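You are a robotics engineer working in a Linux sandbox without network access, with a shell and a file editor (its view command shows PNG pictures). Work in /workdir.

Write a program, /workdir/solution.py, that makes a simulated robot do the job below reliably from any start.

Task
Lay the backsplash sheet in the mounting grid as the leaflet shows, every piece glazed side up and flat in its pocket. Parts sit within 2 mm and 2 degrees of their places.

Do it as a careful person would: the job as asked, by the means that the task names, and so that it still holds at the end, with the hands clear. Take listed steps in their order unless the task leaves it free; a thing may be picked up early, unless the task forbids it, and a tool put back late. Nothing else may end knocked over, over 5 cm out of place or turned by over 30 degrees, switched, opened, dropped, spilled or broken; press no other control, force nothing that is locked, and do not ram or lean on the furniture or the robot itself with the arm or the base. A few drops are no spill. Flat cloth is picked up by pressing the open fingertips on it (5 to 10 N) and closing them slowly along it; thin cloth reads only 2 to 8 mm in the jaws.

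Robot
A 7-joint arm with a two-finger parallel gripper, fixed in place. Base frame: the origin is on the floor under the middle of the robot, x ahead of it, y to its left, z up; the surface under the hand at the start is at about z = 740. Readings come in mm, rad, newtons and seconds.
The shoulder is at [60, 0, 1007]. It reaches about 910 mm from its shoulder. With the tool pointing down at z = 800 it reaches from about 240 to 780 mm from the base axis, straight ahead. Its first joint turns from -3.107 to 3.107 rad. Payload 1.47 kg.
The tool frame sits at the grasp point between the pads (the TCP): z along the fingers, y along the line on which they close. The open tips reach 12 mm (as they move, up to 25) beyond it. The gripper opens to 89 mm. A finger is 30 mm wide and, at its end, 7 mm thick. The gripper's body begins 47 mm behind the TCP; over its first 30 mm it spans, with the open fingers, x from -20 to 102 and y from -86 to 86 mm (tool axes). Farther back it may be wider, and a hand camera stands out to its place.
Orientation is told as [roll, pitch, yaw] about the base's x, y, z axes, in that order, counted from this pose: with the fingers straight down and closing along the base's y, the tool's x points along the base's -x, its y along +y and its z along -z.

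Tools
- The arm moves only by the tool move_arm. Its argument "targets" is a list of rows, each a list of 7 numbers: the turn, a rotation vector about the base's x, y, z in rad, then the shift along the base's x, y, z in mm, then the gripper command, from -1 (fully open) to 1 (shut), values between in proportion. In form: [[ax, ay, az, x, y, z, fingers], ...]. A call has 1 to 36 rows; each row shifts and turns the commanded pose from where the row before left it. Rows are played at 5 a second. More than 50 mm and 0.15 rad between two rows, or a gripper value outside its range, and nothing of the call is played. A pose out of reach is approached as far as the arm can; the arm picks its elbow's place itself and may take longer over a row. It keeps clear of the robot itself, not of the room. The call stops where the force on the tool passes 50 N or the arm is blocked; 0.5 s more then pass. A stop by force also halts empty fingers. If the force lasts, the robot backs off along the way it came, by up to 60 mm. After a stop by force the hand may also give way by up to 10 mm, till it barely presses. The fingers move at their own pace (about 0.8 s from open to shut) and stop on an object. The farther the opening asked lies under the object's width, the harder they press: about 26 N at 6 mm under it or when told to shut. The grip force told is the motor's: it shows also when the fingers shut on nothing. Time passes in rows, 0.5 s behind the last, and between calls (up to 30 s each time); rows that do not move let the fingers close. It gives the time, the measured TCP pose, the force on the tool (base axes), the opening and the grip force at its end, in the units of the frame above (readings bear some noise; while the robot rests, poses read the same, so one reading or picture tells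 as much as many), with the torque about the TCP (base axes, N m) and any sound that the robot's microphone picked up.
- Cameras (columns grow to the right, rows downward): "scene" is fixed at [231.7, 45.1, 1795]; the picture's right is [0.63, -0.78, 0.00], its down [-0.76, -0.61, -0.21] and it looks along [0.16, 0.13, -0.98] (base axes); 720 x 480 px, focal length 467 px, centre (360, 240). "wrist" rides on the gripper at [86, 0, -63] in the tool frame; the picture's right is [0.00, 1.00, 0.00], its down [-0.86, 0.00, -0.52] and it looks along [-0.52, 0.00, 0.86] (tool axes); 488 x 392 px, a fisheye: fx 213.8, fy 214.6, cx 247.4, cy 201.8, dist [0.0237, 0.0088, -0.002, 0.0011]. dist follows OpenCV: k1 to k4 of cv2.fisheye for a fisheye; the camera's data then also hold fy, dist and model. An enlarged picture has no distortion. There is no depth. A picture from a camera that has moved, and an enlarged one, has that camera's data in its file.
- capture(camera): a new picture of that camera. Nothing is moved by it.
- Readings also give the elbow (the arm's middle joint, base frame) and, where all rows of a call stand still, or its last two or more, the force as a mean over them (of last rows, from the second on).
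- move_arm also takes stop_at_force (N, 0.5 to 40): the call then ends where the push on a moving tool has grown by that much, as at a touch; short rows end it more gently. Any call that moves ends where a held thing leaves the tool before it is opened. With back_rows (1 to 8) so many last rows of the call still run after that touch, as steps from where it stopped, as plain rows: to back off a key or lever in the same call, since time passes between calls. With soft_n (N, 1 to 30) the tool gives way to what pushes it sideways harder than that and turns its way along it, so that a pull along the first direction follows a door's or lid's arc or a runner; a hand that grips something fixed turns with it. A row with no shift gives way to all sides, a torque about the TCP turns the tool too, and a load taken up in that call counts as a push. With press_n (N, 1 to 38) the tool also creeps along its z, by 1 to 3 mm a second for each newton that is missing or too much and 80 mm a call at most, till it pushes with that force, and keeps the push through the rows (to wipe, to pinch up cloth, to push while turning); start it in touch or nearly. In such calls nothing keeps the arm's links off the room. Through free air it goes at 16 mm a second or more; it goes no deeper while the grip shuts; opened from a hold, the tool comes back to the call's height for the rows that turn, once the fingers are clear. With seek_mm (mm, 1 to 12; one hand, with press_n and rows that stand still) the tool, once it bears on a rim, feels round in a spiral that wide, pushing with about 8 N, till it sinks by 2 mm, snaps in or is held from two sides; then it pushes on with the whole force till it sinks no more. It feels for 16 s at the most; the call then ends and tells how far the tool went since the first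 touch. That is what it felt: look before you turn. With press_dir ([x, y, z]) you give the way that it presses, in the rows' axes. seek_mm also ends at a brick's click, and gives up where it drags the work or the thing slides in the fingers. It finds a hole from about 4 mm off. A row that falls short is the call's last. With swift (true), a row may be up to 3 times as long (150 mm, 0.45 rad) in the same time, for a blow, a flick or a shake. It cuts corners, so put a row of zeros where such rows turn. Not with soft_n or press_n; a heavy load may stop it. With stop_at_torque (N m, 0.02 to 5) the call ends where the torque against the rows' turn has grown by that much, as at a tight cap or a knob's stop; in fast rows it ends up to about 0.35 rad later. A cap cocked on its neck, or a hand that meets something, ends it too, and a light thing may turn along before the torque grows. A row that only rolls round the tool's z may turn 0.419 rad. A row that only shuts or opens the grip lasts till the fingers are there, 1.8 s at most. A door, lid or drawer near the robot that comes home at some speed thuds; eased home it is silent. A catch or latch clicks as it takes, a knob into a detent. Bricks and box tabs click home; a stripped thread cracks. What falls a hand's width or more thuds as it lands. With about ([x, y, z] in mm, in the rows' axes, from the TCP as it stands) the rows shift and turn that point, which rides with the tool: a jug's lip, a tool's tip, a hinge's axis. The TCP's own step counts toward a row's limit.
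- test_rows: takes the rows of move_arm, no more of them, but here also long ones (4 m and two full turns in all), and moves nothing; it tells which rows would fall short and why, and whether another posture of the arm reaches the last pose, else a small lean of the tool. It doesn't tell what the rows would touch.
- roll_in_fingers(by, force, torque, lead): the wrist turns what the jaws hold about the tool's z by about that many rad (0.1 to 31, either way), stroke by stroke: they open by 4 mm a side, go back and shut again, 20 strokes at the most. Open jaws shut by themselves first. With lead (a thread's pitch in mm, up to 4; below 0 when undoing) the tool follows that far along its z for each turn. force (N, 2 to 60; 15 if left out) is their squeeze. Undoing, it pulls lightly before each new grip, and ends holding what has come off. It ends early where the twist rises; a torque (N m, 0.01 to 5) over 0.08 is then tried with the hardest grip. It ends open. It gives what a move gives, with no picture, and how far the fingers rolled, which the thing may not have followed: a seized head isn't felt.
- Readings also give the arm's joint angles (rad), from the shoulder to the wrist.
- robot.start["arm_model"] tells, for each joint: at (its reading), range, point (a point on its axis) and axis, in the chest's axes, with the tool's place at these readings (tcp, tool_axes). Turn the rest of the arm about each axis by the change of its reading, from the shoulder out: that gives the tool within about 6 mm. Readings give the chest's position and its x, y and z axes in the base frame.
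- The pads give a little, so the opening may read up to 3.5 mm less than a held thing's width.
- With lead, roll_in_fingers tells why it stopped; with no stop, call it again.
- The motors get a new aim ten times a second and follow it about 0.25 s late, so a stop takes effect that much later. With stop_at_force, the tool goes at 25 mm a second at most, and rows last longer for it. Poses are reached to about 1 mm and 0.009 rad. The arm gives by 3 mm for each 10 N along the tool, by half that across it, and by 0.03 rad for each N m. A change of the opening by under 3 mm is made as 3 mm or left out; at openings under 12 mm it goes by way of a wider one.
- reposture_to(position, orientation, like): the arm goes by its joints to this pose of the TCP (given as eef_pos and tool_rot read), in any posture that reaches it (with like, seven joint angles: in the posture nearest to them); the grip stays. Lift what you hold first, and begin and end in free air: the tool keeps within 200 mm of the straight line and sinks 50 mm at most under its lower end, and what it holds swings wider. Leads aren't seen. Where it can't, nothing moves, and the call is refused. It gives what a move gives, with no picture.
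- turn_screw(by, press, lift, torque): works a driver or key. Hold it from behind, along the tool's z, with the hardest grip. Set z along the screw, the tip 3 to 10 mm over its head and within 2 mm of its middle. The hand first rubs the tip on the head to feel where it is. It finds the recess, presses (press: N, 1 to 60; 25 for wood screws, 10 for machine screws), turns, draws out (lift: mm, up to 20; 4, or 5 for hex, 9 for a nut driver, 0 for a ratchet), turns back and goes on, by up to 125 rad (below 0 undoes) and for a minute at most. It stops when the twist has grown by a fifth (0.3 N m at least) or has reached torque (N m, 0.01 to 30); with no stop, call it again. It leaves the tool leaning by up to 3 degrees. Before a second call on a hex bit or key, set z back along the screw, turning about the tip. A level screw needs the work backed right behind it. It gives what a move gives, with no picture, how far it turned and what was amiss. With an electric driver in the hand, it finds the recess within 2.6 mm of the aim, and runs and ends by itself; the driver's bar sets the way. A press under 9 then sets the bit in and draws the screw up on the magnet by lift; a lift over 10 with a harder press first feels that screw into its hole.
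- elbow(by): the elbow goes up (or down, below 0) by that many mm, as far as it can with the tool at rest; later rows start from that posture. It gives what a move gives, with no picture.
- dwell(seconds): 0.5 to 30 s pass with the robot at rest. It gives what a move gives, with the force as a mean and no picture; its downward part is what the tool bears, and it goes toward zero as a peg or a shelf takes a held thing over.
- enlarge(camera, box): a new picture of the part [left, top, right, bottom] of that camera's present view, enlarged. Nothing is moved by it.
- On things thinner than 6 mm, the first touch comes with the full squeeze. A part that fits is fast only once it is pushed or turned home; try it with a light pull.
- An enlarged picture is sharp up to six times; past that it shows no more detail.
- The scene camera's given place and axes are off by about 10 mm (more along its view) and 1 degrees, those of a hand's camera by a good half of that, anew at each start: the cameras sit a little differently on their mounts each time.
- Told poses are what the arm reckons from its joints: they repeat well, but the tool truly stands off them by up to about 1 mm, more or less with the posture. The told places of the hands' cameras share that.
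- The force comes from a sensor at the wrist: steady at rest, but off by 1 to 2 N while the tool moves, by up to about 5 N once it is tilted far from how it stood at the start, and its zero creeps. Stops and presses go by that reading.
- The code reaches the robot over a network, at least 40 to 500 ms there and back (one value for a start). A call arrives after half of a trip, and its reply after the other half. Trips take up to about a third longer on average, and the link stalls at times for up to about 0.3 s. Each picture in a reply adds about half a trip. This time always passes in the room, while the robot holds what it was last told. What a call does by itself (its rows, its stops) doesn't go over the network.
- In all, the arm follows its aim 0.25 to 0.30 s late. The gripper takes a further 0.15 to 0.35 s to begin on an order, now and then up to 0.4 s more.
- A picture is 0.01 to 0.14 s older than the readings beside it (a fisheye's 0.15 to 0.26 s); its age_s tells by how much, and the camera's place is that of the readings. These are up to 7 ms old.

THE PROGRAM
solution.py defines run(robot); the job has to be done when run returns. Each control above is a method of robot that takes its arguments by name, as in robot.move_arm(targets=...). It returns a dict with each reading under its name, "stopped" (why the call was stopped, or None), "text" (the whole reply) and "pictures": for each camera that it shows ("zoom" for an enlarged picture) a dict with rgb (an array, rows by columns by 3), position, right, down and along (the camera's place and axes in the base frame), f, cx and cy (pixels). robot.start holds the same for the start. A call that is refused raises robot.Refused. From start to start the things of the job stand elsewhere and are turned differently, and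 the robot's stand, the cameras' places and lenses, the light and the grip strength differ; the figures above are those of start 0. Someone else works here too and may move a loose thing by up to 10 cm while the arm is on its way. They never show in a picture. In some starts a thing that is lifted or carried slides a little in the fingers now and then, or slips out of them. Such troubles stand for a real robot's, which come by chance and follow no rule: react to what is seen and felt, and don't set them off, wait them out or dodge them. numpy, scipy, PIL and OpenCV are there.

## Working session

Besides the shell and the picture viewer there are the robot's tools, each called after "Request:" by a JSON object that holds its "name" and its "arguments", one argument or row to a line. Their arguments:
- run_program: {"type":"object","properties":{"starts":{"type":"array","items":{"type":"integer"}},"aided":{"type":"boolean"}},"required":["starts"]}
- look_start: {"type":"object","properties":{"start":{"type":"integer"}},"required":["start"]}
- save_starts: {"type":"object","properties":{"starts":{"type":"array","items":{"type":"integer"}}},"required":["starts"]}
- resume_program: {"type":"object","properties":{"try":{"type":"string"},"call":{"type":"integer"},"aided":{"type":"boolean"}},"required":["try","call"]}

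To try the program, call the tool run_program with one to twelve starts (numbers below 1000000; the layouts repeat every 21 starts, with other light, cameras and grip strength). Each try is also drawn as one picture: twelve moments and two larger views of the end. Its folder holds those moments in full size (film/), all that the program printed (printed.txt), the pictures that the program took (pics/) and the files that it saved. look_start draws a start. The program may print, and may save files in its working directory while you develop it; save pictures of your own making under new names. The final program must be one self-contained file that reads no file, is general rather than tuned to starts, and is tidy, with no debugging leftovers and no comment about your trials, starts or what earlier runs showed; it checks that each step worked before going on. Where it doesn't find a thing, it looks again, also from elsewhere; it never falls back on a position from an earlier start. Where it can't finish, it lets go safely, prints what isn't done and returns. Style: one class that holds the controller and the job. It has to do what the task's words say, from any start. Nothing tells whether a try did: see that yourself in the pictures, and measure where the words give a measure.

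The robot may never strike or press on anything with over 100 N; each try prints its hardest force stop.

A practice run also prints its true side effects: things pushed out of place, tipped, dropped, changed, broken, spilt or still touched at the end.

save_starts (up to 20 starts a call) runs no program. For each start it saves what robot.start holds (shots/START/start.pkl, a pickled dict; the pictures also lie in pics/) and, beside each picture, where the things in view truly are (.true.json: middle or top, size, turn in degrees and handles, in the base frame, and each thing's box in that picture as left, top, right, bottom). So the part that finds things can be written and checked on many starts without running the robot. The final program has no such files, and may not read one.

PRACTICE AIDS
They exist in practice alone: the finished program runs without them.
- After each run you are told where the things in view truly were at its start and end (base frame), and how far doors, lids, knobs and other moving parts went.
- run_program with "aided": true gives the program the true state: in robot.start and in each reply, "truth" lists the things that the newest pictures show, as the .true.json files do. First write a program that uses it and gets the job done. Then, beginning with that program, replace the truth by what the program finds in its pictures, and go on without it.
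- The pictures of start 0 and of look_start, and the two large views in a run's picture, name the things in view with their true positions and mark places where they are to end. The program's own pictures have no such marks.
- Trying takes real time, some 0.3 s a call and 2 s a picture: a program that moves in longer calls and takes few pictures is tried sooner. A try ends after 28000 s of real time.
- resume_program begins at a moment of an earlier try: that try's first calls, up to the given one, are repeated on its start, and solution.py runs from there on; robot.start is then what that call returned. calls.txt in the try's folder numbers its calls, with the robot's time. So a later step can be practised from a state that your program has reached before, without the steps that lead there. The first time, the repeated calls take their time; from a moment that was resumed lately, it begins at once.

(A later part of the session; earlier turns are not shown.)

```bash
cd /workdir; cat src/c_see.py src/d_find.py
```

```text
    # ------------------------------------------------------------------ pictures

    def view_of(self, picture):
        """A picture with the camera's told pose and with what hides things in it."""
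        u, _, v = np.linalg.svd(np.transpose([picture[k] for k in ("right", "down", "along")]))
        return SimpleNamespace(rgb=np.float32(picture["rgb"]), lens=picture,
                               told=pose(picture["position"], u @ v), hand=self.hand,
                               blockers=self.finger_boxes(self.hand, self.reading["opening"]))

    def project(self, view, points):
        """Pixels of points in the base frame."""
        q = put(inverse(view.told @ self.mount), points)
        lens = view.lens
        if "dist" in lens:
            radius = np.hypot(q[..., 0], q[..., 1]) + 1e-9
            angle = np.arctan2(radius, q[..., 2])
            scale = angle * np.polyval([*lens["dist"][::-1], 1], angle ** 2) / radius
        else:
            scale = 1 / np.maximum(q[..., 2], 1e-3)
        return np.stack([lens["f"] * q[..., 0] * scale + lens["cx"] - 0.5,
                         lens.get("fy", lens["f"]) * q[..., 1] * scale + lens["cy"] - 0.5], -1)

    def eye(self, view):
        return (view.told @ self.mount)[:3, 3]

    def sample(self, view, points):
        """Colours at an array of points."""
        pixels = np.float32(self.project(view, points))
        rows = pixels.reshape(len(pixels), -1, 2)
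        colours = cv2.remap(view.rgb, rows, None, cv2.INTER_LINEAR)
        return colours.reshape(*pixels.shape[:-1], 3)

    def visible(self, view, points, blockers=()):
        """Which points lie in the picture with no finger or other box in front of them."""
        pixels = self.project(view, points)
        seen = np.all((pixels > 3) & (pixels < np.array(view.rgb.shape[1::-1]) - 4), -1)
        if "dist" in view.lens:
            seen &= np.linalg.norm(pixels - (view.lens["cx"], view.lens["cy"]), axis=-1) < 228
        rays = points - self.eye(view)
        seen &= rays @ view.hand[:3, 2] > 0.33 * np.linalg.norm(rays, axis=-1)
        for frame, size in (*view.blockers, *blockers):
            start = put(inverse(frame), self.eye(view))
            way = rays @ frame[:3, :3] + 1e-9
            middle, half = -start / way, np.abs(np.divide(size, 2) / way)
            enter, leave = (middle - half).max(-1), (middle + half).min(-1)
            seen &= (enter > leave) | (enter > 1) | (leave < 0)
        return seen

    def tones(self, rgb):
        """Redness, yellowness and lightness, freed of the colour cast and of the exposure curve."""
        red, green, blue = np.moveaxis(np.log((rgb + 8) / (300 - rgb)), -1, 0)
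        return red - green - self.cast[0], green - blue - self.cast[1], (red + green + blue) / 3

    def likeness(self, kind, rgb, grey):
        """How much colours look like a material, 0 to 1; grey is the table's lightness."""
        red, yellow, light = self.tones(rgb)
        light = light - grey
        if kind == "teal":
            return ramp(red, -0.14, -0.32)
        if kind == "red":
            return ramp(red - yellow, 0.3, 0.6)
        if kind == "amber":
            return ramp(yellow, 0.95, 1.3) * ramp(yellow - red, 0.4, 0.7)
        if kind == "trim":
            return ramp(yellow, 0.8, 1.1) * ramp(yellow - red, 0.3, 0.55)
        if kind in BLACK:
            return ramp(light, -0.3, -1.1) * ramp(np.abs(red), 0.55, 0.3)
        if kind == "cream":
            tinted = np.maximum(ramp(yellow, 0.12, 0.24), ramp(light, 1.6, 2.2))
            return (tinted * ramp(light, 0.4, 1.0) * ramp(yellow + red - 0.1 * light, 0.85, 0.6)
                    * ramp(red, -0.3, -0.18))
        return (ramp(yellow, 0.33, 0.52) * ramp(yellow, 1.05, 0.85) * ramp(red, 0.8, 0.6)
                * ramp(red, 0.05, 0.18) * ramp(light, -1.0, -0.5))

    # ------------------------------------------------------------------ fitting edges

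    def trace(self, view, frame, edge, reach, likeness, blockers):
        """Find a straight edge within reach of where a pose puts it.

        Returns how many of its points should show and, for each that does, a row of the point (own
        frame), its plane of sight's outward normal (camera frame), the radius and the uncertainty.
        """
        nothing = np.zeros((0, 8))
        if edge.side < 0 and reach >= 10:
            return 0, nothing
        eye, axes = self.eye(view), frame[:3, :3]
        normals = [unit(np.cross(put(frame, p) - eye, axes @ edge.along)) for p in edge.section]
        normal = normals[0] * np.sign(normals[0] @ axes @ edge.outward or 1.0)
        standing = [edge.side * normal @ (axes @ p) for p in edge.section]
        middle, side_face = edge.section[np.argmax(standing)], max(standing) - standing[0]
        spots = np.linspace(-0.5, 0.5, int(np.clip(edge.length / 4, 6, 36)))
        local = middle + np.outer(spots * edge.length, edge.along)
        points = put(frame, local) + edge.radius * normal
        seen = self.visible(view, points + normal, blockers) & self.visible(view, points, blockers)
        if seen.sum() < 4:
            return 0, nothing
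        spots, local, points = spots[seen], local[seen], points[seen]
        pixel = 1 / np.linalg.norm(self.project(view, points + normal)
                                   - self.project(view, points), axis=1)

        step = max(np.median(pixel) / 2, reach / 16)
        steps, window = int(np.ceil(reach / step)), max(3, int(0.3 * min(reach, 8) / step))
        shifts = np.arange(-steps - window - 3, steps + window + 4) * step
        spread = np.linspace(-0.4, 0.4, 5) * min(edge.length / 6, 4)
        strip = self.sample(view, points[:, None, None] + shifts[:, None, None] * normal
                            + spread[:, None] * (axes @ edge.along)).mean(2)
        like = likeness(strip)
        fall = np.r_[np.ones(window), 0, -np.ones(window)][None] / window
        change = np.linalg.norm(np.gradient(np.log(strip + 20), axis=1), axis=2)
        evidence = cv2.filter2D(np.float32(like), -1, fall) + 0.5 * change / (change + 0.1)

        ends = np.arange(-steps, steps + 1)
        share = ramp(spots, spots[0], spots[-1])
        lines = np.rint(ends[:, None, None] * (1 - share) + ends[:, None] * share)
        lines = lines.astype(int).reshape(-1, len(spots)) + len(shifts) // 2
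        rows = np.arange(len(spots))
        support = evidence[rows, lines].mean(1)
        if support.max() < 0.25:
            return len(spots), nothing

        near = strip[rows[:, None], lines[support.argmax()][:, None] + np.arange(-4, 5)]
        contrast = near[:, -2:].mean(1) - near[:, :2].mean(1)
        slope = np.maximum(np.einsum("ijk,ik->ij", np.diff(near, axis=1), contrast), 0) ** 2 + 1e-9
        found = shifts[lines[support.argmax()]] + step * (slope @ np.arange(-3.5, 4)) / slope.sum(1)
        sharp = np.linalg.norm(contrast, axis=1) > 10
        planes = np.cross(points + found[:, None] * normal - eye, axes @ edge.along)
        planes *= (np.sign(planes @ normal) / np.linalg.norm(planes, axis=1))[:, None]
        error = edge.error + edge.mirror * side_face + 0.2 * np.maximum(pixel, step)
        return len(spots), np.c_[local, planes @ (view.told @ self.mount)[:3, :3],
                                 np.full(len(local), edge.radius), error][sharp]

    def solve(self, marks, frame, prior, leeway, mount_leeway=None):
        """The pose (and the camera's mount, given leeway) that best fits traced edges.

        Also returns, for each edge, how many of its points agree with that pose.
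        """
        leeway = np.r_[leeway, mount_leeway or [1e-6] * 6]
        for softness in (12, 8, 5, 3, 2, 2):
            slopes, misses, agreeing = [], [], []
            for view, rows in marks:
                seen_from = inverse(view.told @ self.mount) @ frame
                local, plane, radius, error = rows[:, :3], rows[:, 3:6], rows[:, 6], rows[:, 7]
                q, own = put(seen_from, local), plane @ seen_from[:3, :3]
                miss = (np.sum(plane * q, 1) + radius) / error
                weight = np.sqrt(3 / max(len(rows), 6)) / (1 + (miss / softness) ** 2)
                slope = np.c_[own, np.cross(local, own), -plane, -np.cross(q, plane)]
                slopes.append(slope * (weight / error)[:, None] * leeway)
                misses.append(miss * weight)
                agreeing.append(np.sum(np.abs(miss) < 3.5))
            drift = np.r_[offset(prior, frame), offset(np.eye(4), self.mount)] / leeway
            if mount_leeway is None:
                drift[6:] = 0
            change = np.linalg.lstsq(np.vstack([*slopes, np.eye(12)]),
                                     -np.concatenate([*misses, drift]), rcond=None)[0] * leeway
            frame = nudged(frame, change[:6])
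            if mount_leeway:
                self.mount = nudged(self.mount, change[6:])
        return frame, np.array(agreeing)

    def fit(self, views, frame, edges, reaches, likeness, leeway, blockers=(), mount_leeway=None):
        """Fit a pose to edges in pictures, coarse to fine.

        Also returns how many points bear it out and how many should, by picture and edge.
        """
        prior = frame
        for reach in reaches:
            marks, expected = [], []
            for view in views:
                measure = likeness(view, frame)
                for edge in edges:
                    count, rows = self.trace(view, frame, edge, reach, measure, blockers)
                    marks.append((view, rows))
                    expected.append(count)
            frame, agreeing = self.solve(marks, frame, prior, leeway, mount_leeway)
        self.marks = marks
        return frame, agreeing.reshape(len(views), -1), np.reshape(expected, (len(views), -1))

    @staticmethod
    def edge(outward, length, section, radius=0.0, side=1, error=0.08, mirror=0.0):
        """An edge facing outward.

        Of the points in its cross-section (distance out, height), the one that stands out most in
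        the picture (least, with side -1) is the one that shows. A side face that mirrors its
        surroundings adds a share of its apparent width to the error.
        """
        return SimpleNamespace(outward=outward, along=np.cross(Z, outward), length=length,
                               section=[outward * out + Z * up for out, up in section],
                               radius=radius, side=side, error=error, mirror=mirror)

    def fit_grid(self, views, frame, reaches, leeway=(20, 20, 1e-3, 1e-5, 1e-5, 0.1), **more):
        """Fit the grid by the inner and outer edges of its wooden rim.

        Also returns the least share of agreeing points: along x, along y, in the last picture.
        """
        edges = []
        for i, out in enumerate(SIDES):
            half, length, rib = GRID_SIZE[i % 2] / 2, GRID_SIZE[1 - i % 2], OUTER_RIBS[i]
            edges.append(self.edge(out, length - 12, [(half, 0)]))
            section = [(-rib - 1.5, 0), (-rib - 1.5, RIB_HEIGHT - 1), (-rib - 0.5, RIB_HEIGHT)]
            edges.append(self.edge(-out, length - 48, section, side=-1, error=0.7))
        frame, agreeing, expected = self.fit(views, frame, edges, reaches, self.wood_measure,
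                                             leeway, **more)
        lengthwise = np.array([edge.along[0] != 0 for edge in edges])
        return frame, min(agreeing[part].sum() / max(expected[part].sum(), 1)
                          for part in (np.s_[:, lengthwise], np.s_[:, ~lengthwise], -1))

    def fit_piece(self, views, kind, frame, reaches, leeway, blockers=()):
        """Fit a piece by the outline of its glaze, a box with rounded edges.

        Also returns the mean share of agreeing points on an edge, in all pictures or in the last.
        """
        size = SIZES[kind]
        radius, back = (0.4, 0) if kind == "trim" else (1.3, BACK_THICKNESS)
        inset, error = MIRRORED_RIMS.get(kind, (0, 0.15))
        top, bottom = size[2] / 2 - radius, back + radius - size[2] / 2
        sections = [[(size[i % 2] / 2 - radius, up) for up in (top, bottom)] for i in range(4)]
        if kind == "fallen":
            sections[1] = [(size[1] / 2 - back - radius, top)]
        edges = [self.edge(out, size[1 - i % 2] - 5, sections[i], radius - inset, error=error,
                           mirror=0.3) for i, out in enumerate(SIDES)]
        frame, agreeing, expected = self.fit(
            views, frame, edges, reaches, lambda view, at: self.glaze_measure(view, kind, at),
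            leeway, blockers)
        shares, shown = agreeing / np.maximum(expected, 1), expected > 0
        return frame, min(shares[part].sum() / max(shown[part].sum(), 1) for part in (..., -1))

    def shows_back(self, views, frame):
        """Whether the pale, reddish back of a fallen liner shows along its upper edge."""
        length, width, height = SIZES["fallen"]
        view = min(views, key=lambda view: self.eye(view) @ frame[:3, 1])
        ys = width / 2 + np.array([-0.65, -0.35, 0.5, 0.9]) * BACK_THICKNESS
        points = put(frame, lattice(np.linspace(-0.45, 0.45, 30) * length, ys, [height / 2]))
        red, yellow, light = self.tones(self.sample(view, points).reshape(30, 2, 2, 3).mean(2))
        stripe, beyond = (light / 2 + red - yellow).T
        self.debug = np.median(red[:, 0]), np.median((red - yellow)[:, 0]), np.median(stripe - beyond)
        return (np.median(red[:, 0]) > 0.18 and np.median(red[:, 0] - yellow[:, 0]) > -0.12
                and np.median(stripe - beyond) > 0.15)

    def glaze_measure(self, view, kind, frame):
        """How much colours look like a piece's glaze, in the light that falls on it."""
        light = np.median(self.tones(self.sample(view, self.face_points(kind, frame)))[2])
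        return lambda rgb: self.likeness(kind, rgb, light + (1.3 if kind in BLACK else -1.7))

    @staticmethod
    def face_points(kind, frame):
        length, width, height = SIZES[kind]
        return put(frame, lattice(np.linspace(-0.4, 0.4, 9) * length,
                                  np.linspace(-0.25, 0.25, 3) * width, [height / 2]))

    # ------------------------------------------------------------------ finding things

    def chart(self, views, frame, xs, ys, blockers=()):
        """A map of a level plane, each cell taken from the nearest picture that shows it."""
        points = put(frame, lattice(xs, ys, [0])).reshape(len(xs), len(ys), 3)
        rgb, grey = np.zeros(points.shape, np.float32), np.zeros(points.shape[:2], np.float32)
        nearest = np.full(points.shape[:2], np.inf)
        for view in views:
            colours, seen = self.sample(view, points), self.visible(view, points, blockers)
            red, yellow, light = self.tones(colours)
            table = seen & (np.abs(red) < 0.12) & (np.abs(yellow) < 0.12)
            distance = np.linalg.norm(points - self.eye(view), axis=-1)
            use = seen & (distance < nearest)
            rgb[use], nearest[use] = colours[use], distance[use]
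            grey[use] = np.percentile(light[table], 40) if table.any() else -1.0
        return SimpleNamespace(rgb=rgb, grey=grey, seen=np.isfinite(nearest), points=points,
                               frame=frame, cell=xs[1] - xs[0])

    def field(self, chart, kind):
        return np.float32(self.likeness(kind, chart.rgb, chart.grey) * chart.seen)

    @staticmethod
    def band(field, angle, cell, bands):
        """A map scored against a turned template.

        Bands are rectangles (length, width, shift along y, weight); each counts with the mean
        of the field over what the ones before it leave free.
        """
        half = int(max(np.hypot(b[0] / 2, b[1] / 2 + abs(b[2])) for b in bands) / cell) + 2
        xs, ys = np.mgrid[-half:half + 1, -half:half + 1] * cell
        u, v = xs * np.cos(angle) + ys * np.sin(angle), ys * np.cos(angle) - xs * np.sin(angle)
        kernel, taken = 0, 0
        for length, width, shift, weight in bands:
            inside = np.minimum(length / 2 - np.abs(u), width / 2 - np.abs(v - shift))
            share = np.clip(ramp(inside, -cell / 2, cell / 2) - taken, 0, 1)
            kernel, taken = kernel + weight * share / share.sum(), taken + share
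        return cv2.filter2D(field, -1, np.float32(kernel), borderType=cv2.BORDER_CONSTANT)

    def match(self, chart, field, bands, turns, count=1):
        """The best (score, pose) pairs for a template in a map."""
        scores = [self.band(field, angle, chart.cell, bands) for angle in turns]
        best, which = np.max(scores, 0), np.argmax(scores, 0)
        found = []
        for _ in range(count):
            cell = np.unravel_index(best.argmax(), best.shape)
            frame = level(*chart.points[cell], yaw_of(chart.frame) + turns[which[cell]])
            found.append((float(best[cell]), frame))
            best[np.linalg.norm(chart.points - chart.points[cell], axis=-1) < bands[0][1]] = -1
        return found

    def spot_grid(self, view):
        """The grid's rough pose from its narrow wooden rim, or None if the picture doesn't show it."""
        span = np.arange(-600, 600, 4.0)
        chart = self.chart([view], level(*self.eye(view)[:2], self.table + 12), span, span)
        strips = cv2.morphologyEx(self.field(chart, "wood"), cv2.MORPH_TOPHAT, np.ones((7, 7)))
        bands = [(196, 232, 4, -0.5), (212, 248, 4, 0), (*GRID_SIZE[:2], 0, 1), (246, 290, 0, 0),
                 (266, 310, 0, -0.5)]
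        score, frame = self.match(chart, cv2.dilate(strips, np.ones((3, 3))), bands,
                                  np.radians(np.arange(0, 360, 3)))[0]
        self.debug = score
        if (frame[:3, 3] - SHOULDER) @ frame[:3, 1] < 0:
            frame = frame @ level(0, 0, 0, np.pi)
        return frame if score > 0.45 else None

    def bench_chart(self, views, height, cell, blockers=()):
        """A map of the work area about the grid, at a height over the table."""
        frame = self.grid @ pose(Z * (height - GRID_SIZE[2]))
        return self.chart(views, frame, np.arange(-580, 580, cell), np.arange(-280, 400, cell),
                          blockers)

    def find_leaflet(self, views):
        """The standing leaflet as a list of one leaning box, from its pale lower edge."""
        chart = self.bench_chart(views, 0, 4.0)
        red, yellow, light = self.tones(chart.rgb)
        pale = ramp(light - chart.grey, 0.3, 0.7) * ramp(red + yellow, 0.7, 0.5)
        bands = [(LEAFLET_SIZE[0], 12, 6, 1), (LEAFLET_SIZE[0] + 30, 28, -2, -1)]
        score, foot = self.match(chart, np.float32(pale * chart.seen), bands,
                                 np.radians(np.arange(-45, 46, 1.5)))[0]
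        self.debug = score
        size = np.add(LEAFLET_SIZE, (20, 0, 30))
        frame = foot @ pose(axes=turn(-X * np.arctan(LEAFLET_SLOPE))) @ pose(size * (0, 0.5, 0.47))
        return [(frame, size)] if score > 0.68 else []

    def find_boards(self, views):
        """The boards that the pieces are laid out on, as boxes."""
        chart = self.bench_chart(views, BOARD_SIZE[2], 4.0, self.leaflet + self.grid_boxes())
        length, width, height = BOARD_SIZE
        bands = [(length - 24, width - 24, 0, 0.3), (length, width, 0, 0.7),
                 (length + 20, width + 20, 0, -1)]
        edges = [self.edge(out, BOARD_SIZE[1 - i % 2] - 10, [(BOARD_SIZE[i % 2] / 2, height / 2)])
                 for i, out in enumerate(SIDES)]
        boards = []
        self.debug = []
        for score, frame in self.match(chart, self.field(chart, "wood"), bands,
                                       np.radians(np.arange(-45, 45, 2)), 2):
            self.debug.append(score)
            if score > 0.35:
                frame = self.fit([self.nearest_view(views, frame)], frame @ pose(-Z * height / 2),
                                 edges, (7, 3), self.wood_measure, (5, 5, *[1e-5] * 3, 0.04))[0]
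                boards.append((frame, BOARD_SIZE))
        return boards

    @staticmethod
    def covers(kind, frame, points, margin):
        """Which points lie within a piece's outline, or within a margin of it."""
        local = np.abs(put(inverse(frame), points)[..., :2])
        return np.all(local < np.divide(SIZES[kind][:2], 2) + margin, -1)

    def pocket_at(self, kind, frame, margin):
        """The pocket of any kind whose outline a piece has, give or take a margin; or None."""
        for pocket in self.pockets:
            if SIZES[pocket.kind] == SIZES[kind] and self.covers(
                    kind, self.grid @ pocket.place, self.outline(kind, frame, 0), margin).all():
                return pocket
        return None

    @staticmethod
    def outline_scores(length, width, colour, ends, sides, clutter):
        """Scores of an unturned rectangle in 2 mm maps: coloured, smooth and edged all round."""
        def mean(layer, length, width):
            return cv2.blur(layer, (int(max(width, 0) / 4) * 2 + 1, int(length / 4) * 2 + 1))

        smooth = 1 - 2 * mean(clutter, length - 12, width - 12)
        scores = mean(colour, length - 6, width - 6) * smooth
        for sign in (1, -1):
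            scores *= 0.4 + 0.6 * np.roll(mean(ends, 0, width - 6), sign * length // 4, 0)
            scores *= 0.4 + 0.6 * np.roll(mean(sides, length - 6, 0), sign * width // 4, 1)
        return cv2.GaussianBlur(scores, (3, 3), 0)

    def spot_pieces(self, view, kinds):
        """Places in a picture with a piece's colour and outline, as (score, kind, pose)."""
        span, found = np.arange(-340, 341, 2.0), []
        frame = level(*self.eye(view)[:2], self.table + BOARD_SIZE[2] + 10)
        chart = self.chart([view], frame, span, span, self.leaflet)
        colours = {kind: self.field(chart, kind) for kind in kinds}
        for pocket in self.pockets:
            if pocket.filled and pocket.kind in kinds:
                laid = self.covers(pocket.kind, self.grid @ pocket.place, chart.points, 3)
                colours[pocket.kind][laid] *= 0.6
        layers = [cv2.GaussianBlur(np.log(chart.rgb + 30), (0, 0), 0.6),
                  cv2.erode(np.float32(chart.seen), np.ones((5, 5))), *colours.values()]
        for degrees in range(0, 180, 3):
            spin = cv2.getRotationMatrix2D((len(span) // 2,) * 2, -degrees, 1)
            shades, seen, *turned = (cv2.warpAffine(layer, spin, chart.seen.shape)
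                                     for layer in layers)
            slopes = [np.sqrt(cv2.transform(slope ** 2, np.ones((1, 3)))) * seen
                      for slope in np.gradient(shades, axis=(0, 1))]
            edges = [cv2.dilate(ramp(a - b, 0.02, 0.12), np.ones((3, 3)))
                     for a, b in (slopes, slopes[::-1])]
            clutter = ramp(np.maximum(*slopes), 0.1, 0.3)
            for kind, colour in zip(colours, turned):
                length, width, _ = SIZES[kind]
                widths = [width, width - BACK_THICKNESS] if kind == "liner" else [width]
                scores = np.max([self.outline_scores(length, side, colour, *edges, clutter)
                                 for side in widths], 0)
                peaks = (scores > 0.12) & (scores == cv2.dilate(scores, np.ones((9, 9))))
                found += [(scores[i, j] * (1 - np.hypot(span[i], span[j]) / 2000), kind,
                           frame @ level(0, 0, 0, np.radians(degrees)) @ level(span[i], span[j], -5))
                          for i, j in np.argwhere(peaks)]
        return found

    def find_pieces(self, views):
        """The pieces that are still to be laid, with rough poses, the most distinct first."""
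        wanted, found = [pocket.kind for pocket in self.pockets if not pocket.filled], []
        for view in views:
            for score, kind, frame in self.spot_pieces(view, set(wanted)):
                pocket = self.pocket_at(kind, frame, 9)
                doubts = (pocket is not None) + sum(
                    lead.kind == kind and np.linalg.norm((lead.frame - frame)[:2, 3]) < 15
                    for lead in self.false_leads)
                if pocket is None or not (pocket.filled and pocket.kind == kind):
                    found.append(SimpleNamespace(kind=kind, frame=frame, score=score / 2 ** doubts))
        pieces = []
        self.debug = {kind: [] for kind in wanted}
        for piece in sorted(found, key=lambda piece: -piece.score):
            if not any(self.covers(p.kind, p.frame, piece.frame[:3, 3], 3) for p in pieces):
                if len(self.debug[piece.kind]) < 5: self.debug[piece.kind].append((piece.score, piece.frame))
                if piece.kind in wanted:
                    wanted.remove(piece.kind)
                    pieces.append(piece)
        return pieces

    def nearest_view(self, views, frame):
        return min(views, key=lambda view: np.linalg.norm(self.eye(view) - frame[:3, 3]))

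    def wood_measure(self, view, frame):
        rim = put(frame, lattice((-111, 111), np.linspace(-120, 120, 16), [0]))
        light = self.tones(self.sample(view, rim))[2][self.visible(view, rim)]
        grey = np.median(light) - 0.8 if len(light) else -1.0
        return lambda rgb: self.likeness("wood", rgb, grey)

    def grid_boxes(self):
        """The grid's base, and its ribs taken as one block."""
        right, far, left, near = np.add(OUTER_RIBS, 1.5)
        ribs = pose(((right - left) / 2, (far - near) / 2, RIB_HEIGHT / 2))
        return [(self.grid @ pose(-Z * GRID_SIZE[2] / 2), GRID_SIZE),
                (self.grid @ ribs, (right + left, far + near, RIB_HEIGHT))]

    def measure_cast(self, view):
        """Take the colour cast from the grey table round the grid."""
        span = np.arange(-300, 300, 5.0)
        chart = self.chart([view], level(*self.eye(view)[:2], self.table), span, span)
        tones = np.stack(self.tones(chart.rgb[chart.seen])[:2], -1)
        cast = np.zeros(2)
        for limit in (0.2, 0.12, 0.08):
            grey = np.abs(tones - cast).max(1) < limit
            cast = np.median(tones[grey], 0) if grey.any() else cast
        self.cast = self.cast + cast
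```

```bash
cd /workdir; cat src/e_plan.py
```

```text
    # ------------------------------------------------------------------ what lies where

    def laid_boxes(self):
        return [(self.grid @ p.place, SIZES[p.kind]) for p in self.pockets if p.filled]

    def piece_boxes(self, but=None):
        return self.laid_boxes() + [(p.frame, SIZES[p.kind]) for p in self.loose if p is not but]

    def boxes(self, but=None):
        """Everything that lies on the table, as (pose, size)."""
        return self.boards + self.grid_boxes() + self.piece_boxes(but)

    def over_grid(self, frame, margin):
        return self.ground(frame[None, :3, 3], self.grid_boxes(), margin)[0] > self.table

    def ground(self, points, boxes, margin=0.0):
        """The height of what lies under points, or within a margin of there."""
        height = np.full(len(points), self.table)
        for frame, size in boxes:
            normal = frame[:3, 2]
            rise = (size[2] / 2 - (points - frame[:3, 3]) @ normal) / normal[2]
            local = (points + np.outer(rise, Z) - frame[:3, 3]) @ frame[:3, :2]
            over = np.all(np.abs(local) < np.divide(size[:2], 2) + margin, 1)
            top = np.minimum(points[:, 2] + rise, put(frame, corners(size))[:, 2].max())
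            height[over] = np.maximum(height, top)[over]
        return height

    def headroom(self, points, boxes, margin):
        return (points[:, 2] - self.ground(points, boxes, margin)).min()

    @staticmethod
    def footprint(kind, spacing):
        """Points over a piece's underside, in its own frame."""
        length, width, height = SIZES[kind]
        return lattice(*[np.linspace(-side / 2, side / 2, int(side / spacing) + 2)
                         for side in (length, width)], [-height / 2])

    def resting(self, kind, frame, boxes, load=(0, 0)):
        """How a piece must lie at a place: with its loaded spot as low as the ground allows."""
        local = self.footprint(kind, 4)
        flat = level(*frame[:3, 3], yaw_of(frame))
        under = self.ground(put(frame, local), boxes, -1.0)
        middle, *slope = linprog([1, *load], -np.c_[np.ones(len(local)), local[:, :2]], -under,
                                 bounds=[(None, None), (-0.5, 0.5), (-0.5, 0.5)]).x
        flat[2, 3] = middle + SIZES[kind][2] / 2
        return flat @ pose(axes=turn([np.arctan(slope[1]), -np.arctan(slope[0]), 0]))

    # ------------------------------------------------------------------ planning

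    @staticmethod
    def spins(kind):
        """The turns that leave a piece looking the same."""
        length, width, _ = SIZES[kind]
        return [level(0, 0, 0, angle)
                for angle in np.arange(0, 6.28, np.pi / 2 if length == width else np.pi)]

    def grips(self, kind, pitches):
        """Ways to hold a piece across its width, as (cost, tool pose in its frame)."""
        length, width, height = SIZES[kind]
        options = []
        deepest = min(height - 2, 11)
        for shift, depth, pitch in lattice(np.array([0, 0.1, -0.1, 0.2, -0.2]) * min(length, 150),
                                           (deepest, deepest - 2, 4), pitches):
            tips = pose((shift, 0, height / 2 - depth + 12 * abs(pitch)), TOOL_DOWN @ turn(Y * pitch))
            cost = 20 * abs(pitch) + abs(shift) / 8 + (deepest - depth) / 2
            options += [(cost, spin @ tips @ pose(-Z * self.tip(width))) for spin in self.spins(kind)]
        return sorted(options, key=lambda option: option[0])

    def can_take(self, kind, hand, boxes):
        """Whether the open jaws can come down to a pose."""
        opening = SIZES[kind][1] + JAW_PLAY
        if tilt_of(hand) > 0.6 or not self.within_reach(hand):
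            return False
        way = [hand @ pose(-Z * back) for back in (0, 8, 25)]
        fingers = np.vstack([put(at, self.finger_points(opening)) for at in way])
        return (self.within_reach(way[-1], 1.0) and self.headroom(fingers, boxes, 2.0) > 0.8
                and all(self.clears_leaflet(at, opening) for at in way))

    def placing(self, kind, in_hand, place):
        """The best way to bring a held piece to a place, as (cost, piece's pose), or None.

        Far out the hand has to lean, and the piece goes in with one long edge first.
        """
        opening, load = SIZES[kind][1] + JAW_PLAY, put(in_hand, self.footprint(kind, 25))
        grip = inverse(in_hand)
        along = X if abs(grip[0, 0]) > abs(grip[1, 0]) else Y
        for roll in np.arange(0, 0.26, 0.025):
            options = []
            for spin in self.spins(kind):
                for side in {roll, -roll}:
                    frame = place @ spin @ pose(axes=turn(along * side))
                    hand = frame @ grip
                    if self.within_reach(hand, 2.0) and self.clears_leaflet(hand, opening, load):
                        options.append((40 * roll + 0.3 * abs(self.twist(hand)), frame))
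            if options:
                return min(options, key=lambda option: option[0])
        return None

    def plan_grip(self, piece, frame, pitches, pocket=None):
        """The best tool pose, in the piece's frame, to take it from a pose (and lay it); or None."""
        boxes, best, least = self.boxes(piece), None, np.inf
        for cost, grip in self.grips(piece.kind, pitches):
            if cost < least and self.can_take(piece.kind, frame @ grip, boxes):
                cost += 0.3 * abs(self.twist(frame @ grip))
                if pocket:
                    way = self.placing(piece.kind, inverse(grip), self.grid @ pocket.place)
                    cost += way[0] if way else np.inf
                if cost < least:
                    best, least = grip, cost
        return best

    def on_table(self, point):
        """Whether a point is surely over the table: among the things on it, or just beside them."""
        things = np.vstack([put(frame, corners(size)) for frame, size in self.boxes()])
        things = np.vstack([things, *(things + 30 * self.grid[:3, :3] @ way for way in (X, Y, -X))])
        hull = cv2.convexHull(np.float32(things[:, :2]))
        return cv2.pointPolygonTest(hull, (float(point[0]), float(point[1])), True) > 15

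    def awkwardness(self, kind, frame, boxes):
        """The cost of the best square grip on a piece that lies so; infinite if there is none."""
        return next((cost for cost, grip in self.grips(kind, [0])
                     if self.within_reach(frame @ grip, 12.0)
                     and self.can_take(kind, frame @ grip, boxes)), np.inf)

    def lies_well(self, kind, frame, boxes):
        """A piece's pose lying flat and free at this place, or None if it can't lie so there."""
        room = (-28, -14, 0, 20) if kind == "fallen" else (0,)
        points = put(frame, np.vstack([self.footprint(kind, 10) + Y * y for y in room]))
        support = self.ground(points, boxes, 4.0).max()
        carried = np.mean(self.ground(points, boxes) > support - 0.5)
        if support > self.table + BOARD_SIZE[2] + 1 or carried < 0.85:
            return None
        frame = level(*frame[:2, 3], support + SIZES[kind][2] / 2, yaw_of(frame))
        return frame if self.awkwardness(kind, frame, boxes) == 0 else None

    @staticmethod
    def press_spot(piece, way):
        """Where to press on a piece to slide it: its leading part or, if it leans, its raised part."""
        length, width, height = SIZES[piece.kind]
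        inset = np.maximum(np.array([length, width]) / 2 - 9, 0)
        spot = unit(way - 8 * piece.frame[:3, 2] * (1, 1, 0)) @ piece.frame[:3, :2]
        spot *= min(inset / np.maximum(np.abs(spot), 1e-3)) if width > 20 else 0
        return np.r_[spot * (0.4 if tilt_of(piece.frame) < 0.05 else 1), height / 2]

    def sliding(self, piece, way, boxes):
        """The poses that a piece passes, 4 mm apart, as it is slid one way until it is blocked."""
        local, load = self.footprint(piece.kind, 4), self.press_spot(piece, way)[:2]
        frame = piece.frame
        while True:
            frame = self.resting(piece.kind, frame, boxes, load)
            highest = self.ground(put(frame, local), boxes, -1.0).max()
            frame = moved(frame, way * 4)
            points = put(frame, local)
            under = self.ground(points, boxes, -1.0)
            climb = np.where(under > highest + 2, 0.5, 1 + 8 * np.tan(tilt_of(frame)))
            if np.any(under - points[:, 2] > climb):
                return
            yield frame

    def plan_slide(self, piece):
        """The best way to slide a piece to where it can be taken, as (spot, goal); or None."""
        kind, boxes, best, least = piece.kind, self.boxes(piece), None, 400
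        angles = [yaw_of(self.grid) + angle for angle in np.radians(np.arange(0, 360, 12))]
        angles += [yaw_of(frame) + side * np.pi / 2 for frame, _ in self.boards for side in (1, -1)]
        for way in map(heading, angles + [angles[0] + np.pi / 2, angles[0] - np.pi / 2]):
            spot, earlier = self.press_spot(piece, way), np.inf
            cost = sum(120 for place, tried in self.slides
                       if np.linalg.norm(place - piece.frame[:3, 3]) < 10 and tried @ way > 0.8)
            for frame in islice(self.sliding(piece, way, boxes), 1, 50, 2):
                cost += 8
                if cost >= least:
                    break
                frame = self.resting(kind, frame, boxes)
                now = self.awkwardness(kind, frame, boxes)
                total = (cost + 15 * max(now, earlier) + 150 * tilt_of(frame)
                         + 60 * self.over_grid(frame, 0))
                shift, earlier = (frame[:3, 3] - piece.frame[:3, 3]) * (1, 1, 0), now
                if (total < least and self.on_table(frame[:3, 3])
                        and self.plan_press(piece.frame, spot, shift) is not None):
                    best, least = (spot, frame), total
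        return best

    def plan_press(self, frame, spot, shift, facing=None, quarters=(0, 2, 1, 3)):
        """A pose for the shut fingers to press on a spot of a piece and carry it along; or None.

        They grip best facing along the shift, but may be turned from that by quarter turns.
        """
        point = put(frame, spot)
        facing = np.arctan2(shift[1], shift[0]) if facing is None else facing
        for lean in np.arange(0, 0.7, 0.05):
            for quarter in quarters:
                hand = self.posed(np.zeros(3), facing + quarter * np.pi / 2,
                                  lean * heading(bearing(point) - np.pi / 2))
                tips = self.shut_tips(hand)
                share = np.exp((tips @ frame[:3, 2]).min() - tips @ frame[:3, 2])
                hand = moved(hand, point - share @ tips / share.sum())
                way = [moved(hand, by) for by in (Z * 20, -Z * 4, shift, shift - Z * 12)]
                if all(self.within_reach(at, 6.0) and self.clears_leaflet(at, 0) for at in way):
                    return hand
        return None

    def plan_push(self, kind, frame, place):
        """Poses from and to which the shut fingers push in an edge that overhangs its pocket.

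        They pass just over the height of the seated piece. None if no such edge can be got at.
        """
        size, outline = np.array(SIZES[kind]), put(inverse(place), self.outline(kind, frame, 0))
        edges = [((outline @ out).max() - abs(size @ out) / 2, out)
                 for out in (SIDES[::2] if kind in BARS else SIDES)]
        for overhang, out in sorted(edges, key=lambda edge: -edge[0]):
            spot, way = (out + Z) * size / 2 + Z * 1.3, place[:3, :3] @ out
            back = way * (overhang + 3)
            end = self.plan_press(place, spot, back, np.arctan2(way[1], way[0]), (1, 3))
            if overhang > 1.2 and end is not None:
                end = moved(end, way * ((put(place, spot) - self.shut_tips(end)) @ way).max())
                fingers = put(moved(end, back), self.finger_points(0))
                if self.headroom(fingers, self.grid_boxes() + self.laid_boxes(), 1.0) > 0.5:
                    return moved(end, back), end
        return None
```

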